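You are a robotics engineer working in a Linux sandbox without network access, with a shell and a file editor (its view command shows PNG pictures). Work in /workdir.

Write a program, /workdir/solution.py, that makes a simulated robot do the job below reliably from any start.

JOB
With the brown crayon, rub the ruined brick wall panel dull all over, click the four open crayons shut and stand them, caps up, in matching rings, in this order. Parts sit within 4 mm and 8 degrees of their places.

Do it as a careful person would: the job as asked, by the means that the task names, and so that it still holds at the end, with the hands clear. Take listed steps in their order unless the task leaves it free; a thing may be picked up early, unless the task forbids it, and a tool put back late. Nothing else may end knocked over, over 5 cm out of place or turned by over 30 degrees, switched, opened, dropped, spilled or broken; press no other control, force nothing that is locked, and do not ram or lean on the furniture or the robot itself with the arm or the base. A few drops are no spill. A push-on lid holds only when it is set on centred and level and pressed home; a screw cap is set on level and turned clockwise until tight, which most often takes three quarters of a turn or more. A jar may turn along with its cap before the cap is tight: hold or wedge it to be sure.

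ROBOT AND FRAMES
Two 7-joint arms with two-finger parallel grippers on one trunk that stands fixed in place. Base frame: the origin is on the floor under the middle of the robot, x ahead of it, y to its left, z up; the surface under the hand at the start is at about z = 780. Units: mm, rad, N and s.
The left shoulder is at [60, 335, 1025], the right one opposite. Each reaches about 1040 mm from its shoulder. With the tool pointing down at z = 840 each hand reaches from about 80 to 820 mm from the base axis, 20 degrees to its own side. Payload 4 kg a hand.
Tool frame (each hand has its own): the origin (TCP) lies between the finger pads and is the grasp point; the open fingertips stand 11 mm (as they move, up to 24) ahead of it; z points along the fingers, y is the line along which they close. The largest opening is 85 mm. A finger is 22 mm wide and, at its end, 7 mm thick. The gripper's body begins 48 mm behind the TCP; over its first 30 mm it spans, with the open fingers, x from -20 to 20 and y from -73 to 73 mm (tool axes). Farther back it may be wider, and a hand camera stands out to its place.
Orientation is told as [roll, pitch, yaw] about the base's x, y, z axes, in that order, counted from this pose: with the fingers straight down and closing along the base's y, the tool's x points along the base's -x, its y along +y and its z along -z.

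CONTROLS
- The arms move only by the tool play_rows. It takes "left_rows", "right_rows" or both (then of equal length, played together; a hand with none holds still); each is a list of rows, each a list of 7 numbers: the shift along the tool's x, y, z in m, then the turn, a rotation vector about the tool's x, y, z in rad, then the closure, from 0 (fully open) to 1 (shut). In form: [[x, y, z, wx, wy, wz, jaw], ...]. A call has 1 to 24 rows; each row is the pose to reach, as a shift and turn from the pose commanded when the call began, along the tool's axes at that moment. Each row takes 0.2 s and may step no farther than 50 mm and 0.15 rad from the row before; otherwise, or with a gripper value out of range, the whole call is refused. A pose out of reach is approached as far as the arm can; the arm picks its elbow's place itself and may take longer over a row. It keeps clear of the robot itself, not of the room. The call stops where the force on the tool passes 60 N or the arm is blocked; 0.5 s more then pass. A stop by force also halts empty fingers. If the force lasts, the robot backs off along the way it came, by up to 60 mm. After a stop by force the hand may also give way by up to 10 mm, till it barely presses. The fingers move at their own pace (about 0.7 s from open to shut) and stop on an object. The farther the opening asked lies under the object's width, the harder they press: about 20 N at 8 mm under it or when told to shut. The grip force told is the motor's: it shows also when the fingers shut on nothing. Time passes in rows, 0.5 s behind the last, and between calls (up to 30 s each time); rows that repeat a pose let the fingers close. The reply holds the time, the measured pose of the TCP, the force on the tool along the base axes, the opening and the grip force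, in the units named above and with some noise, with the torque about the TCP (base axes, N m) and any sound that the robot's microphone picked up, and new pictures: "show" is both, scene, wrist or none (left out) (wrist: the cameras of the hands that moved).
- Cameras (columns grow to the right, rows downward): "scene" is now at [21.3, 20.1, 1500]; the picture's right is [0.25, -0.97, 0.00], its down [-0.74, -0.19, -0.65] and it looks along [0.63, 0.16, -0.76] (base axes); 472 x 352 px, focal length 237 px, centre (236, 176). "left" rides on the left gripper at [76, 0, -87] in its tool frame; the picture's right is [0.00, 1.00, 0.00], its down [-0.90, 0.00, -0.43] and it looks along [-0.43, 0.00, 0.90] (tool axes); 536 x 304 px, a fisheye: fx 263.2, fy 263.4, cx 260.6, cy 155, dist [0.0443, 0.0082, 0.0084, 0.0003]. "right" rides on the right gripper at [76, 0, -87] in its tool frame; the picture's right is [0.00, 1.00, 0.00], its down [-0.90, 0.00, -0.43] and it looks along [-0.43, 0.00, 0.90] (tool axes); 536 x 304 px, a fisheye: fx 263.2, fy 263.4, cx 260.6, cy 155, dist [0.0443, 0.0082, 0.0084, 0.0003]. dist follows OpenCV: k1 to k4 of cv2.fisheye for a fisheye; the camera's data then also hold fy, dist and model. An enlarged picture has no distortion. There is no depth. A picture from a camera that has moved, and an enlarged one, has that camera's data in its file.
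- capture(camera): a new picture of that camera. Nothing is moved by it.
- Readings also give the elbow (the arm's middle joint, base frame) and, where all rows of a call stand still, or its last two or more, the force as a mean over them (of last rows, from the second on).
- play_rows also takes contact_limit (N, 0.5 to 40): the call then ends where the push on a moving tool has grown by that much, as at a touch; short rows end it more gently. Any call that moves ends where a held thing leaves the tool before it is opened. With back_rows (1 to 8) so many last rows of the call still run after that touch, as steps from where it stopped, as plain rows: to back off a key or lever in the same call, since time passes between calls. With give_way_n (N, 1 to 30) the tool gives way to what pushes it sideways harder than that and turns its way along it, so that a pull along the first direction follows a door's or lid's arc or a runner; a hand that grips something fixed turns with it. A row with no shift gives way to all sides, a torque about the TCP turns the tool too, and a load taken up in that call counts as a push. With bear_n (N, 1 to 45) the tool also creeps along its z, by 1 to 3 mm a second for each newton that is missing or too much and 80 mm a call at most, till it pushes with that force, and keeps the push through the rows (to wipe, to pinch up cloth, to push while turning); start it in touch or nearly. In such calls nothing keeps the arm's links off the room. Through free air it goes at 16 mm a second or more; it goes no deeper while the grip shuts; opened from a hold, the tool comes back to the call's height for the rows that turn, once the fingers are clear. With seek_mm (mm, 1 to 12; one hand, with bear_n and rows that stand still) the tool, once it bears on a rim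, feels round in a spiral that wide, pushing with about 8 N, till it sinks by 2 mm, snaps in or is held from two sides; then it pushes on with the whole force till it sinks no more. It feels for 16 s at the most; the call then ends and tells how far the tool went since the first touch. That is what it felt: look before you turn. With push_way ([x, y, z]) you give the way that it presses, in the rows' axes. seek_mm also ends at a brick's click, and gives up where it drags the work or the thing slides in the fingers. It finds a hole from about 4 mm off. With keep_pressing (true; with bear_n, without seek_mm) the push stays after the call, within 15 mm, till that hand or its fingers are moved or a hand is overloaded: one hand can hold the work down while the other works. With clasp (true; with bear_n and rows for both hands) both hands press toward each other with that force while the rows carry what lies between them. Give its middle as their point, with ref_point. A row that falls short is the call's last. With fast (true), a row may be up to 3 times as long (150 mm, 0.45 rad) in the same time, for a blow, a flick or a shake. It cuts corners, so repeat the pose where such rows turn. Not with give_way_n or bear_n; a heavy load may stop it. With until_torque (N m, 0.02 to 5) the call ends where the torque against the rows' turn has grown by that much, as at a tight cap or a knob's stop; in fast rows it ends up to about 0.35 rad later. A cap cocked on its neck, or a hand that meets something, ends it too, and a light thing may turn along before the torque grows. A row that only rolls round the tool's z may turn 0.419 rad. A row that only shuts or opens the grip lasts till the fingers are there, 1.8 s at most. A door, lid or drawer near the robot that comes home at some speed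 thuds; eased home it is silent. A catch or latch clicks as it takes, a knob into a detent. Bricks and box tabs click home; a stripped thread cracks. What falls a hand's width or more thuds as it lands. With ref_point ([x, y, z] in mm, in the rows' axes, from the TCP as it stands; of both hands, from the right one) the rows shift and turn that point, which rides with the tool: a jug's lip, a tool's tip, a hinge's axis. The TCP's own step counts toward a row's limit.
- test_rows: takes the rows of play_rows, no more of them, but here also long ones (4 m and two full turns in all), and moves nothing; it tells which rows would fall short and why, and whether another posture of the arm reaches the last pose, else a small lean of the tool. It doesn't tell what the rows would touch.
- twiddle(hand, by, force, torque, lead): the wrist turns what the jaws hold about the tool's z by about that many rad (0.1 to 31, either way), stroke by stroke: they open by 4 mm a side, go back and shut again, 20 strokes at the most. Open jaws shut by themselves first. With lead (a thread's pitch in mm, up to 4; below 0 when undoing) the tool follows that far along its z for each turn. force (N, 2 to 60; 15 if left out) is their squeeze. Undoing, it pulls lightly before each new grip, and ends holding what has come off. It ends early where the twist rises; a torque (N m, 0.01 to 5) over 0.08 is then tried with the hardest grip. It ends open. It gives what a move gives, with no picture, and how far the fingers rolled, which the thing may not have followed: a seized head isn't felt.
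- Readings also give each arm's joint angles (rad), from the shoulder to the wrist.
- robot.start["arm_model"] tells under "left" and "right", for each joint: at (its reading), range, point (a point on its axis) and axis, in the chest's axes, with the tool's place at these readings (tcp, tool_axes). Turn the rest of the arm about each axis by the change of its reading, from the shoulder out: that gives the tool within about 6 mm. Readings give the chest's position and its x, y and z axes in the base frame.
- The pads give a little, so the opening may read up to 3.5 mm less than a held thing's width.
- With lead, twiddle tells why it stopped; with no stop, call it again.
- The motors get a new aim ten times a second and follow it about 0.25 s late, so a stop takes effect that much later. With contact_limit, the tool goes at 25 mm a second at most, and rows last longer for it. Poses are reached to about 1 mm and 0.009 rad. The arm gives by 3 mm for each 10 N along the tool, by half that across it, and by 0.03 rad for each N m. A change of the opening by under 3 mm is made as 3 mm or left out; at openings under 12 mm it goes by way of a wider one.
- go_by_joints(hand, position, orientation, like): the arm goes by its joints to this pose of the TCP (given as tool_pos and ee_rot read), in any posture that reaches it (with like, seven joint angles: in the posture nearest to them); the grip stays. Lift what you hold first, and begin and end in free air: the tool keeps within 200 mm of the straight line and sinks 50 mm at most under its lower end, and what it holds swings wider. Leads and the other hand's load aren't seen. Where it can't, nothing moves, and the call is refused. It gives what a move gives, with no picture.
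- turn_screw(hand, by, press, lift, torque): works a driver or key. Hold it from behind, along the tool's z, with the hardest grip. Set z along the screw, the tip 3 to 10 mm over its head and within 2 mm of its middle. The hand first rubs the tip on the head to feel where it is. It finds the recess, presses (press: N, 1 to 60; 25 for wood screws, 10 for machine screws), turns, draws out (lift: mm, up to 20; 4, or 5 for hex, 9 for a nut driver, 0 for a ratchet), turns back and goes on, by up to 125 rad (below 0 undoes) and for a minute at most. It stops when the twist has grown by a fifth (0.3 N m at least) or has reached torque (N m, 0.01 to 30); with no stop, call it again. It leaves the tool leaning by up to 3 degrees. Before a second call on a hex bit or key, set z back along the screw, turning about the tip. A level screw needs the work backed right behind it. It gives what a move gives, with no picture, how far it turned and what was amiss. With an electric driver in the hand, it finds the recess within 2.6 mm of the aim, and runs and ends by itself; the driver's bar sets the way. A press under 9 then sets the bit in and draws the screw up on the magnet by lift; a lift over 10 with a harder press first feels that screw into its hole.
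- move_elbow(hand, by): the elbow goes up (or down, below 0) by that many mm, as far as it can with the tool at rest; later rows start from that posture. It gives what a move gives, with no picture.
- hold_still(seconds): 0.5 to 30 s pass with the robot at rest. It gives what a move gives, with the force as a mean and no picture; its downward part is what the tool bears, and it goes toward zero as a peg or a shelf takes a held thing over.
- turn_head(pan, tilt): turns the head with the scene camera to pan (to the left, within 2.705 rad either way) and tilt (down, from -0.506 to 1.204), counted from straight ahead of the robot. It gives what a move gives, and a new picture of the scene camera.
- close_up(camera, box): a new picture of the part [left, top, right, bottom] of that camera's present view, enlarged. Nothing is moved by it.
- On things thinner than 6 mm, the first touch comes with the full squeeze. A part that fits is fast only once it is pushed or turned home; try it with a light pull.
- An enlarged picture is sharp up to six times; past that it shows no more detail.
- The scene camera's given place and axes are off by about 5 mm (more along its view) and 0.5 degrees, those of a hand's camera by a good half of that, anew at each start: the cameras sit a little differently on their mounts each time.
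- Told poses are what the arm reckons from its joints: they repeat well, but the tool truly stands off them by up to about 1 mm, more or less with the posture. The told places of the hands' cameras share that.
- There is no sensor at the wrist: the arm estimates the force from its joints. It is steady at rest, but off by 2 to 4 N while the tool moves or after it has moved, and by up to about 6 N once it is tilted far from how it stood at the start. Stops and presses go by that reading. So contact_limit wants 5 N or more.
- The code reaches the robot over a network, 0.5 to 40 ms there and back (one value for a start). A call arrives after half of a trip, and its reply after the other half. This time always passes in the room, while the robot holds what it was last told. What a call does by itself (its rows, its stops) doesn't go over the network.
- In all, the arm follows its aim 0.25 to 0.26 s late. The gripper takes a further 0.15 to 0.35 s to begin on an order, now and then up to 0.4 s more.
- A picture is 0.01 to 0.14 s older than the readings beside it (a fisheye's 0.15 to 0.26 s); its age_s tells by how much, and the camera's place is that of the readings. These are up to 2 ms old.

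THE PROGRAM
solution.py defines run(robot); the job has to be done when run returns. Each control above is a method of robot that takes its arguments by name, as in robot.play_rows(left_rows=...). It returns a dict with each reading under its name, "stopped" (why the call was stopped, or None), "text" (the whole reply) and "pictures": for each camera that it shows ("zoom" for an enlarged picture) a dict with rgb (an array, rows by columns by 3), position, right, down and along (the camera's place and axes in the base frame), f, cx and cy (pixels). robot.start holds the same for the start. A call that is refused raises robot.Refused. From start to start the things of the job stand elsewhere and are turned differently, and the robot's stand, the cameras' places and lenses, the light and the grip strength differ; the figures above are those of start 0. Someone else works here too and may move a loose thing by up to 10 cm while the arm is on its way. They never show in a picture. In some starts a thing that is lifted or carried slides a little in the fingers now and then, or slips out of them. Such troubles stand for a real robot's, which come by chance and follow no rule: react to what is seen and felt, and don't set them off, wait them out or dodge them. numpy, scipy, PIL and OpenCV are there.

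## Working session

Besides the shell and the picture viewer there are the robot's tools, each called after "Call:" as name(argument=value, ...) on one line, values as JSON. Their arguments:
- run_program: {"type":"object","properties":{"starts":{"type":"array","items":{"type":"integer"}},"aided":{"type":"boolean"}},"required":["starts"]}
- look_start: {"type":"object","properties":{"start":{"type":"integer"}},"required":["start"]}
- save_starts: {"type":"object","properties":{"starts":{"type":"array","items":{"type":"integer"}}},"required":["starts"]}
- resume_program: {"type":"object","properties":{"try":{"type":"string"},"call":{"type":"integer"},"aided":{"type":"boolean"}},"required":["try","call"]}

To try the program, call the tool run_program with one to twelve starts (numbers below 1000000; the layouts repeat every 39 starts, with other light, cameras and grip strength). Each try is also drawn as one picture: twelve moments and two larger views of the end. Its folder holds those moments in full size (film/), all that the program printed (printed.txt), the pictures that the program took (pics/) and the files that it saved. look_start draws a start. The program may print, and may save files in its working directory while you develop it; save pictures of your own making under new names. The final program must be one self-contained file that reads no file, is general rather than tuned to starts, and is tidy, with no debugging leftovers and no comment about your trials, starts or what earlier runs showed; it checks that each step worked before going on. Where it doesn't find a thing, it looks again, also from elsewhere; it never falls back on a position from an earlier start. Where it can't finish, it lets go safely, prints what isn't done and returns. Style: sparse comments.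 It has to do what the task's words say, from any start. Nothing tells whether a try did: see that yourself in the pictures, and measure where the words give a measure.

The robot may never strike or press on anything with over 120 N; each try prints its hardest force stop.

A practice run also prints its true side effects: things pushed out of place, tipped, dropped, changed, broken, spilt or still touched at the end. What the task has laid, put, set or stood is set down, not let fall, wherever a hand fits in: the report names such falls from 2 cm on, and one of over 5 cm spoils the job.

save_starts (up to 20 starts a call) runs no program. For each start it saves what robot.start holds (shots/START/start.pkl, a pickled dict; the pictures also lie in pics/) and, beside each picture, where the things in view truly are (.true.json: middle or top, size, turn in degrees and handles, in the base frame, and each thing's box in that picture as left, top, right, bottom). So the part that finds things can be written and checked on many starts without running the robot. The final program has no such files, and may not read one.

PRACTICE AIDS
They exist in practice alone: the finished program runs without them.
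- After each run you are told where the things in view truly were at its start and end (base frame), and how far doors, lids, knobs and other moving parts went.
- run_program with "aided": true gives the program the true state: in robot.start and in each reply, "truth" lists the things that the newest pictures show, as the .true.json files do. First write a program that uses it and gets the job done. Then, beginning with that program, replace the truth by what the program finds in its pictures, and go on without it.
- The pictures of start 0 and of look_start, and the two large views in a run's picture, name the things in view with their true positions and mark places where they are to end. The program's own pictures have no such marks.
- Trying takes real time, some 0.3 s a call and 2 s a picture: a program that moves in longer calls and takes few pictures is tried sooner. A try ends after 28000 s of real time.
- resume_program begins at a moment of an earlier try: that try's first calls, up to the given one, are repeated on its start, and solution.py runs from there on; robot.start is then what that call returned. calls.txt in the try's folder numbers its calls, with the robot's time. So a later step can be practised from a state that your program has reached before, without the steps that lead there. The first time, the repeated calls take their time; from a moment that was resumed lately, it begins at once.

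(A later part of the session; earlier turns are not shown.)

```bash
cd /workdir && cat src/e_job.py
```

```text
# ---------------------------------------------------------------- the job

@dataclass
class Grip:
    """Take a rod at its place s, with that end (1: tip, -1: knob) ahead and the hand slanted or rolled."""
    s: float
    slant: float = 0.0
    ahead: int = 1
    roll: float = 0.0

    def pose(self, rod, hand):
        outward = bearing(rod.centre - hand.shoulder)
        if rod.upright:
            axis = np.array([0.64, 0.0, 0.768])
            held = replace(rod, centre=14.0 * UP + 8.2 * axis, axis=axis)
            return held.hand_pose(0.0, rod.centre, rod.axis, level(outward + hand.side * (0.35 + self.roll)))
        sin, cos = math.sin(self.slant), math.cos(self.slant)
        lowest = np.array([-11.0 if self.slant else 0.0, 0.0, FINGERTIP])
        axis = self.ahead * np.array([cos, 0.0, sin])
        held = replace(rod, centre=lowest + 6.0 * np.array([sin, 0.0, -cos]) - self.s * axis, axis=axis)
        across = np.cross(UP, rod.axis)
        across *= np.sign(across @ level(outward))
        return held.hand_pose(0.0, rod.centre, rod.axis, math.tan(self.roll) * across - UP)


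RUBBING_GRIP = Grip(17.0, math.radians(45))
CAPPING_GRIP = Grip(0.0)
CAP_GRIP = Grip(-8.0)
STANDING_GRIP = Grip(14.0, math.radians(45), -1)
MOVING_GRIPS = [Grip(0.0, 0.0, ahead, roll) for roll in (0.0, 0.1, 0.17, 0.24, 0.32, 0.42) for ahead in (1, -1)]
MEETING = np.array([370.0, -70.0, 835.0])
LOOKOUTS = ((590, 150), (670, 200), (590, 20), (500, 130), (400, 110), (560, 320), (330, 260))
SURE = 0.6


def around(point, reach):
    return point[0] - reach, point[0] + reach, point[1] - reach, point[1] + reach


def cross_of(point, reach):
    return point + reach * np.array([X, -X, Y, -Y])


def best_of(found):
    score, thing = max(found, key=lambda t: t[0], default=(0.0, None))
    return thing if score > SURE else None


class Job:
    def __init__(self, robot):
        self.robot, self.readings = robot, robot.start
        self.left, self.right = self.hands = Hand(self, 'left'), Hand(self, 'right')
        self.places, self.doubted = {}, set()
        self.table_views, self.blocked = [], []
        self.strokes = {hand: 0 for hand in self.hands}
        self.rubbed, self.shut, self.stood = set(), set(), set()

    def call(self, control, **arguments):
        try:
            reply = getattr(self.robot, control)(**arguments)
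        except self.robot.Refused as refusal:
            raise Trouble(f'{control} was refused: {refusal}') from None
        if 'left_tool_pos' in reply:
            self.readings = reply
        return reply

    def other(self, hand):
        return self.left if hand is self.right else self.right

    def rods(self):
        return [thing for thing in self.places.values() if isinstance(thing, Rod)]

    def check_holds(self):
        for hand in self.hands:
            if hand.held and hand.gap < 9:
                rod, hand.held = hand.rod, None
                self.places[rod.name] = replace(rod, centre=flat(rod.centre) + MAT * UP, axis=level(bearing(rod.axis)))
                self.doubted.add(rod.name)
                raise Trouble(f'the {rod.name} slipped out of the fingers')

    def obstacles(self, target=None):
        """Upright cylinders (place, radius, top) around the things."""
        found = [(point, RADIUS, point[2] + (0.0 if rod.upright else RADIUS))
                 for rod in self.rods() if rod is not target for point in rod.points(7)]
        stand = self.places.get('stand')
        if stand:
            found += [(ring, 34.0, STAND_TOP) for ring in stand.rings.values()]
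            found += [(stand.rings[colour], RADIUS, STAND_TOP + 100) for colour in self.stood]
        return found

    # ------------------------------------------------------------ finding things

    def finder(self, name):
        """A function that finds this thing in a view, and how far the thing reaches from its centre."""
        if name in ('panel', 'stand'):
            return (find_panel, 115) if name == 'panel' else (find_stand, 80)
        colour, part = name.split()
        kind = 'cap' if part == 'cap' else 'shut' if colour in self.shut else 'open'

        def find(view, area):
            found = find_rods(view, area, colour, kind, self.places.get('panel'))
            return [(score, rod) for score, rod in found if not self.taken(rod)]

        return find, 45 if kind == 'cap' else 95

    def taken(self, rod):
        """Whether that place is filled by the stand or, for a cap, by its crayon."""
        stand, crayon = self.places.get('stand'), self.places.get(rod.colour + ' crayon')
        if stand and apart(rod.centre[:2], stand.centre[:2]) < 55:
            return True
        return rod.kind == 'cap' and crayon and crayon.name not in self.doubted and rod.distance(crayon) < 8

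    def look_down(self, hand, x, y):
        self.other(hand).rest()
        p = np.array([x, y, 1070.0])
        R = pointing_down(hand.side * max(0.0, hand.side * bearing(p - hand.shoulder) + 0.3))
        hand.jaw = 0.0
        hand.travel(p, R)
        hand.move(hand.pos)
        return hand.view()

    def spot(self, name, hand, wide):
        """Take candidates from a wide view and judge each in an enlarged one."""
        find, size = self.finder(name)
        hint = self.places.get(name) or self.places.get('panel')
        found = [(score - (0.001 * max(0.0, apart(thing.centre, hint.centre) - 220) if hint else 0), thing)
                 for score, thing in find(wide, BENCH)]
        tried = []
        for score, guess in sorted(found, key=lambda t: -t[0]):
            steep = angle_between(wide.eye - guess.centre, UP) < 0.72
            if score > 0.3 and steep and len(tried) < 3 and all(apart(guess.centre, place) > 30 for place in tried):
                tried.append(guess.centre)
                thing = best_of(find(hand.view(cross_of(guess.centre, size), 0), around(guess.centre, size)))
                if thing:
                    self.places[name] = thing
                    self.doubted.discard(name)
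                    return

    def unknown(self, names):
        return [name for name in names if name not in self.places or name in self.doubted]

    def search(self, names):
        """Look from one high viewpoint after another until these things are found."""
        lookouts = [(hand, x, y * hand.side) for x, y in LOOKOUTS for hand in self.hands]
        if names[0] in self.places:
            lookouts.sort(key=lambda t: apart(t[1:], self.places[names[0]].centre[:2]))
        for hand, x, y in lookouts:
            if self.unknown(names) and not hand.held:
                wide = self.look_down(hand, x, y)
                for name in self.unknown(names):
                    self.spot(name, hand, wide)

    def where(self, name):
        self.search([name])
        if self.unknown([name]):
            raise Trouble(f'the {name} is not to be seen')
        return self.places[name]

    def look_again(self, hand, name):
        """A near look at a thing from where the hand is. Tells whether it has kept its place."""
        old = self.places[name]
        find, size = self.finder(name)
        new = best_of(find(hand.view(cross_of(old.centre, size), 0), around(old.centre, size)))
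        new = new or best_of(find(hand.view(), around(old.centre, 170)))
        if not new:
            self.doubted.add(name)
            return False
        self.places[name] = new
        return apart(new.centre, old.centre) < 12 and not (isinstance(new, Rod) and new.axis @ old.axis < 0.96)

    def survey(self):
        for hand in self.hands:
            hand.unwind()
        for hand in self.hands:
            self.other(hand).rest()
            hand.calibrate()
            view = self.look_down(hand, 400, 110 * hand.side)
            hand.gains = white_gains(view)
            self.table_views.append(view)
        self.search(['stand', 'panel'] + [f'{colour} {part}' for part in ('crayon', 'cap') for colour in COLOURS])
        self.where('stand')

    # ------------------------------------------------------------ taking and laying down

    def first_grip(self, hand, rod, grips):
        def poses(grip):
            p, R = grip.pose(rod, hand)
            return [hand.hover(rod.points().mean(0), R), (p, R), (p - 6 * UP, R)]

        self.other(hand).rest()
        return hand.choose(grips, poses, 30, rod)

    def take(self, hand, name, grips):
        """Pick the thing up with the first of these grips that is in reach; False if none is."""
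        for _ in range(4):
            rod = self.where(name)
            grip = self.first_grip(hand, rod, grips)
            if not grip:
                return False
            hand.jaw = 0.0
            hand.travel(*hand.hover(rod.points().mean(0), grip.pose(rod, hand)[1]))
            hand.move(hand.pos)
            if self.look_again(hand, name):
                self.close_on(hand, self.places[name], grip)
                return True
        raise Trouble(f'the {name} does not lie still')

    def close_on(self, hand, rod, grip):
        p, R = grip.pose(rod, hand)
        back = -30 * R[:, 2] if rod.upright else 20 * UP
        hand.set_gap(36 if rod.upright else 30)
        hand.move(p + back, R)
        hand.settle(p + back, R, 1.0)
        if rod.upright:
            hand.feel(p, R)
        else:
            hand.feel(p - 9 * UP, R)
            if grip.roll:
                hand.set_gap(20)
                hand.feel(p - 9 * UP, R)
            hand.move(hand.pos + 1.0 * UP)
        if apart(hand.pos, p) < 10:
            hand.set_gap(0)
        if not 11 < hand.gap < 18:
            hand.set_gap(max(hand.gap, 30))
            hand.move(hand.pos + 2 * back)
            raise Trouble(f'the fingers did not get round the {rod.name}')
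        p, R = hand.pose
        held = rod.carried(R.T, -R.T @ p)
        hand.held = replace(held, centre=held.centre * [1, 0, 1], axis=unit(held.axis * [1, 0, 1]))
        del self.places[rod.name]
        hand.move(p + 25 * UP, step=12.0)

    def free_place(self, rod, wish, axis):
        """The nearest place to wish on bare table, with room for the fingers."""
        along, across = np.meshgrid(np.arange(rod.span[0] - 12, rod.span[1] + 13, 4), np.arange(-28, 29, 4))
        patch = along.reshape(-1, 1) * axis + across.reshape(-1, 1) * np.cross(UP, axis)
        grid = itertools.product(range(330, 431, 10), range(-300, 371, 10))
        for x, y in sorted(grid, key=lambda t: math.hypot(2 * (t[0] - wish[0]), t[1] - wish[1])):
            place = replace(rod, centre=np.array([x, y, TABLE + RADIUS]), axis=axis)
            if (all(place.distance(other) > 44 for other in self.rods() + self.blocked)
                    and any(view.bare(patch + [x, y, TABLE]) for view in self.table_views)):
                return place
        raise Trouble('there is no free place on the table')

    def lay(self, hand, wish, heading):
        """Lay what the hand holds on the table near wish, its axis along heading or as near to it as can be."""
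        self.other(hand).rest()
        for change in (0.0, 0.6, -0.6, 1.3, -1.3, math.pi):
            place = self.free_place(hand.held, wish, level(heading + change))
            p, R = hand.held.hand_pose(0.0, place.centre, place.axis, -UP)
            if hand.reaches((p + 28 * UP, R), (p - 8 * UP, R)):
                break
        hand.travel(p + 28 * UP, R)
        hand.inspect()
        p, R = hand.held.hand_pose(0.0, place.centre, place.axis, -UP)
        p[2] = max(p[2], TABLE + FINGERTIP * -R[2, 2] + 11 * abs(R[2, 0]))
        hand.move(p + 12 * UP, R)
        touch = hand.feel(p - 14 * UP, R)
        if not touch['stopped'] or hand.pos[2] > p[2] + 9:
            self.blocked.append(place)
            hand.move(p + 30 * UP)
            raise Trouble(f'the {place.name} did not come to lie on the table')
        hand.move(hand.pos + 0.8 * UP)
        self.places[place.name], hand.held = place, None
        hand.set_gap(20)
        hand.set_gap(34)
        hand.move(hand.pos + 45 * UP)

    def grips_like(self, grip, rod):
        return [replace(grip, roll=roll) for roll in ((0.0, 0.5, 1.0) if rod.upright else (0.0,))]

    def bring_within_reach(self, hand, name, grip):
        """If the hand cannot take the thing like that, have either hand lay it in front of the robot."""
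        rod = self.where(name)
        if self.first_grip(hand, rod, self.grips_like(grip, rod)):
            return
        for helper in sorted(self.hands, key=lambda h: apart(h.shoulder, rod.centre)):
            if not helper.held and self.take(helper, name, MOVING_GRIPS):
                self.lay(helper, (370, 50 if hand is self.left else -130), math.pi * (grip.ahead > 0))
                return
        raise Trouble(f'the {name} is out of reach')

    def fetch(self, hand, name, grip):
        for _ in range(3):
            self.bring_within_reach(hand, name, grip)
            if self.take(hand, name, self.grips_like(grip, self.places[name])):
                return
        raise Trouble(f'the {name} is out of reach')

    # ------------------------------------------------------------ rubbing

    def hold_panel(self, hand):
        """Press the shut fingers on this hand's end of the panel."""
        def pose(option):
            v, heading, lean = option
            panel = self.places['panel']
            fingers = math.sin(lean) * level(panel.angle - math.pi / 2 - hand.side * heading) - math.cos(lean) * UP
            R = frame(np.cross(np.cross(fingers, UP), fingers), fingers)
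            return panel.at(hand.side * (panel.half[0] - 12), v) - R @ [-11, 0, FINGERTIP], R

        for _ in range(5):
            panel = self.where('panel')
            self.other(hand).rest()
            hand.jaw = 0.0
            options = list(itertools.product((0.0, -30.0, 30.0), (1.35, 1.05, 0.75, 1.65), (0.8, 0.65)))
            option = hand.choose(options, lambda option: [hand.hover(panel.centre, pose(option)[1], 250), pose(option)], 0)
            if not option:
                raise Trouble('there is no room to hold the panel')
            hand.travel(*hand.hover(panel.centre, pose(option)[1], 250))
            hand.move(hand.pos)
            if not self.look_again(hand, 'panel'):
                continue
            p, R = pose(option)
            hand.set_gap(0)
            hand.travel(p + 14 * UP, R)
            if hand.feel(p - 10 * UP, R)['stopped'] and abs(hand.pos[2] - p[2]) < 4.5:
                hand.bear([hand.pose] * 5, 15.0, keep_pressing=True)
                if self.panel_stays(hand):
                    return
            hand.lift(45)
        raise Trouble('the panel could not be held down')

    def panel_stays(self, holder):
        old = self.places['panel']
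        score, new = fit_panel(holder.view(), old)
        if score > 0.35:
            self.places['panel'] = new
        return score > 0.35 and apart(new.centre, old.centre) < 8

    def lanes(self, hand, skew):
        """Zigzag strokes over this hand's half of the panel, as (u, v) points: away from the robot and back."""
        length, width = (half - 4.5 for half in self.places['panel'].half)
        us = np.linspace(length, -4.0, 8)
        rise = math.tan(skew) * (us - us.mean())
        vs = np.linspace(-1, 1, 41) * (width + abs(rise[0]))
        vs = np.r_[vs, vs[::-1], vs[0]]
        return [list(zip(hand.side * us[::way], np.clip(np.linspace(a, b, 8) + rise[::way], -width, width)))
                for a, b, way in zip(vs, vs[1:], itertools.cycle((1, -1)))]

    def rub(self, hand):
        """Rub along the line on which the fingers close: across it the crayon would turn between the pads."""
        def pose(u, v, skew, lift=0.0):
            panel = self.places['panel']
            fingers = level(panel.angle - math.pi / 2 - hand.side * skew)
            return hand.held.hand_pose(hand.held.span[1], panel.at(u, v) + lift * UP, -UP, fingers)

        holder = self.other(hand)
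        self.fetch(hand, 'brown crayon', RUBBING_GRIP)
        self.hold_panel(holder)
        length, width = self.places['panel'].half
        corners = list(itertools.product((hand.side * length, 0.0), (-width, width)))
        skew = hand.choose((0.3, 0.45, 0.6, 0.15, 0.8), lambda skew: [pose(*corner, skew) for corner in corners])
        if not skew:
            raise Trouble('the panel is out of reach')
        lanes = self.lanes(hand, skew)
        hand.travel(*pose(*lanes[self.strokes[hand]][0], skew, 28))
        setbacks = 0
        while self.strokes[hand] < len(lanes):
            batch = lanes[self.strokes[hand]:self.strokes[hand] + 22]
            if not hand.inspect() or self.held_badly(hand) or setbacks > 3:
                raise Trouble('the brown crayon does not sit well in the fingers')
            hand.move(*pose(*batch[0][0], skew, 6))
            if not hand.feel(*pose(*batch[0][0], skew, -24))['stopped']:
                raise Trouble('the crayon did not meet the panel')
            height, done = hand.pos[2], 0
            for k in range(0, len(batch), 2):
                path = [pose(u, v, skew) for lane in batch[k:k + 2] for u, v in lane]
                hand.bear([(flat(p) + hand.pos[2] * UP, R) for p, R in path], 5.5)
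                if abs(hand.pos[2] - height) > 3:
                    setbacks += 1
                    break
                done += 2
            hand.lift(20)
            if not self.panel_stays(holder):
                raise Trouble('the panel has moved')
            self.strokes[hand] += done
        self.rubbed.add(hand)
        holder.lift(45)
        self.lay(hand, (370, 50), math.pi)

    def held_badly(self, hand):
        slant = math.atan2(abs(hand.held.axis[2]), abs(hand.held.axis[0]))
        return abs(slant - RUBBING_GRIP.slant) > 0.2 or hand.held.at(hand.held.span[1])[2] < 40

    # ------------------------------------------------------------ capping

    def meeting_pose(self, hand, distance):
        """Crayon and cap face each other along y, their ends that far from the meeting point."""
        roll = math.radians(50 if hand is self.left else -20)
        return hand.held.hand_pose(hand.held.span[1], MEETING + hand.side * distance * Y, -hand.side * Y,
                                   -UP * math.cos(roll) - X * math.sin(roll))

    def inspect_both(self, search):
        crayon, cap = self.left.rod, self.right.rod
        points = np.vstack([crayon.at(np.array([10.0, crayon.span[1]])), cap.at(np.array([0.0, CAP_HALF]))])
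        views = [hand.view(points, 22 if search else 12) for hand in self.hands]
        if not (self.left.inspect(views, search) and self.right.inspect(views[::-1], search)):
            raise Trouble('crayon and cap are not seen as they should be in the fingers')

    def cap_pose(self, s):
        """The right hand's pose that has the cap's mouth at place s of the crayon."""
        crayon = self.left.rod
        return self.right.held.hand_pose(CAP_HALF, crayon.at(s), -crayon.axis, self.right.rot[:, 2])

    def mouth(self):
        crayon = self.left.rod
        return (self.right.rod.at(CAP_HALF) - crayon.centre) @ crayon.axis

    def cap(self, colour):
        left, right = self.hands
        self.bring_within_reach(left, colour + ' crayon', CAPPING_GRIP)
        self.fetch(right, colour + ' cap', CAP_GRIP)
        self.fetch(left, colour + ' crayon', CAPPING_GRIP)
        tip = left.held.span[1]
        left.travel(*self.meeting_pose(left, 0))
        right.travel(*self.meeting_pose(right, 70))
        right.move(*self.meeting_pose(right, 30))
        self.inspect_both(True)
        if (PAD_MIDDLE - left.held.centre) @ left.held.axis > 20 or (PAD_MIDDLE - right.held.centre) @ right.held.axis > 8:
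            raise Trouble('too little of the crayon or cap stands out of the fingers')
        left.move(*self.meeting_pose(left, 0))
        for _ in range(3):
            right.settle(*self.cap_pose(tip + 7))
            self.inspect_both(False)
            right.settle(*self.cap_pose(tip + 3), 0.3)
            if self.push_cap_home():
                break
            right.move(*self.cap_pose(tip + 12), 8.0)
        else:
            raise Trouble(f'the {colour} cap did not click')
        self.shut.add(colour)
        left.held, right.held = replace(left.held, kind='shut'), None
        right.set_gap(34)
        right.move(right.pos - 50 * right.rot[:, 2] - 20 * Y)
        self.lay(left, (370, 240), math.pi / 4)

    def push_cap_home(self):
        right = self.right
        for s in (46.0, SHOULDER - 2):
            if right.feel(*self.cap_pose(s), 6.0)['stopped']:
                break
        if self.mouth() > SHOULDER + 9:
            return False
        unloaded, axis = self.left.pos, right.rod.axis
        for limit in (13.0, 19.0, 26.0):
            clicked = bool(right.feel(right.pos + 28 * axis, right.rot, limit).get('heard'))
            right.move(right.pos - 2 * ((self.left.pos - unloaded) @ axis) * axis, step=4.0)
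            if clicked:
                return True
        return False

    # ------------------------------------------------------------ standing

    def look_at_stand(self):
        hand = self.left
        for _ in range(3):
            stand = self.where('stand')
            self.right.rest()
            hand.jaw = 0.0
            hand.travel(*hand.hover(stand.centre, pointing_down(0.3), 250))
            hand.move(hand.pos)
            if self.look_again(hand, 'stand'):
                return

    def stand_up(self, colour):
        hand = self.left
        self.fetch(hand, colour + ' crayon', STANDING_GRIP)
        ring = self.places['stand'].rings[colour]

        def pose(lift, fingers):
            return hand.held.hand_pose(KNOB_END, ring + lift * UP, UP, fingers)

        ways = [level(a) for a in (0.1, 0.35, -0.15)]
        fingers = next((way for way in ways if hand.reaches(pose(25, way), pose(-45, way))), None)
        if fingers is None:
            raise Trouble('the stand is out of reach')
        hand.travel(*pose(25, fingers))
        for _ in range(3):
            for search in (True, False):
                view = hand.view(np.vstack([cross_of(ring, 17), hand.rod.at(np.array([KNOB_END, 20.0]))]), 14)
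                score, ring = fit_ring(view, ring, colour)
                if not hand.inspect([view], search) or score < 0.4:
                    raise Trouble(f'the {colour} crayon and its ring are not seen as they should be')
                hand.settle(*pose(9, fingers))
            hand.settle(*pose(3, fingers))
            hand.feel(*pose(-52, fingers))
            if hand.rod.at(KNOB_END)[2] < STAND_TOP - 25:
                break
            hand.move(*pose(14, fingers))
        else:
            raise Trouble(f'the {colour} crayon did not go into its ring')
        hand.move(hand.pos + 0.8 * UP)
        hand.held = None
        self.stood.add(colour)
        hand.set_gap(19)
        hand.set_gap(28)
        hand.move(hand.pos - 50 * hand.rot[:, 2] - 30 * fingers, step=12.0)

    # ------------------------------------------------------------ the whole

    def let_go(self):
        """Back both hands off and lay down whatever they hold."""
        for hand in self.hands:
            hand.lift(35)
        for hand in self.hands:
            if hand.held:
                self.lay(hand, (370, 50 if hand is self.left else -130), math.pi)

    def attempt(self, step, done):
        for _ in range(6):
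            if done():
                return True
            try:
                if self.left.held or self.right.held:
                    self.let_go()
                step()
            except Trouble as trouble:
                print(f'Trouble: {trouble}.')
        return done()

    def work(self):
        steps = [('looking round', self.survey, lambda: 'stand' in self.places)]
        steps += [(f'rubbing the {h.name} half of the panel', lambda h=h: self.rub(h), lambda h=h: h in self.rubbed)
                  for h in (self.right, self.left)]
        steps += [(f'capping the {c} crayon', lambda c=c: self.cap(c), lambda c=c: c in self.shut) for c in COLOURS]
        for _, step, done in steps:
            if not self.attempt(step, done):
                return
        self.look_at_stand()
        for c in sorted(COLOURS, key=lambda c: -self.places['stand'].rings[c] @ level(0.1)):
            if not self.attempt(lambda: self.stand_up(c), lambda: c in self.stood):
                return
        self.left.rest()


def run(robot):
    Job(robot).work()
```

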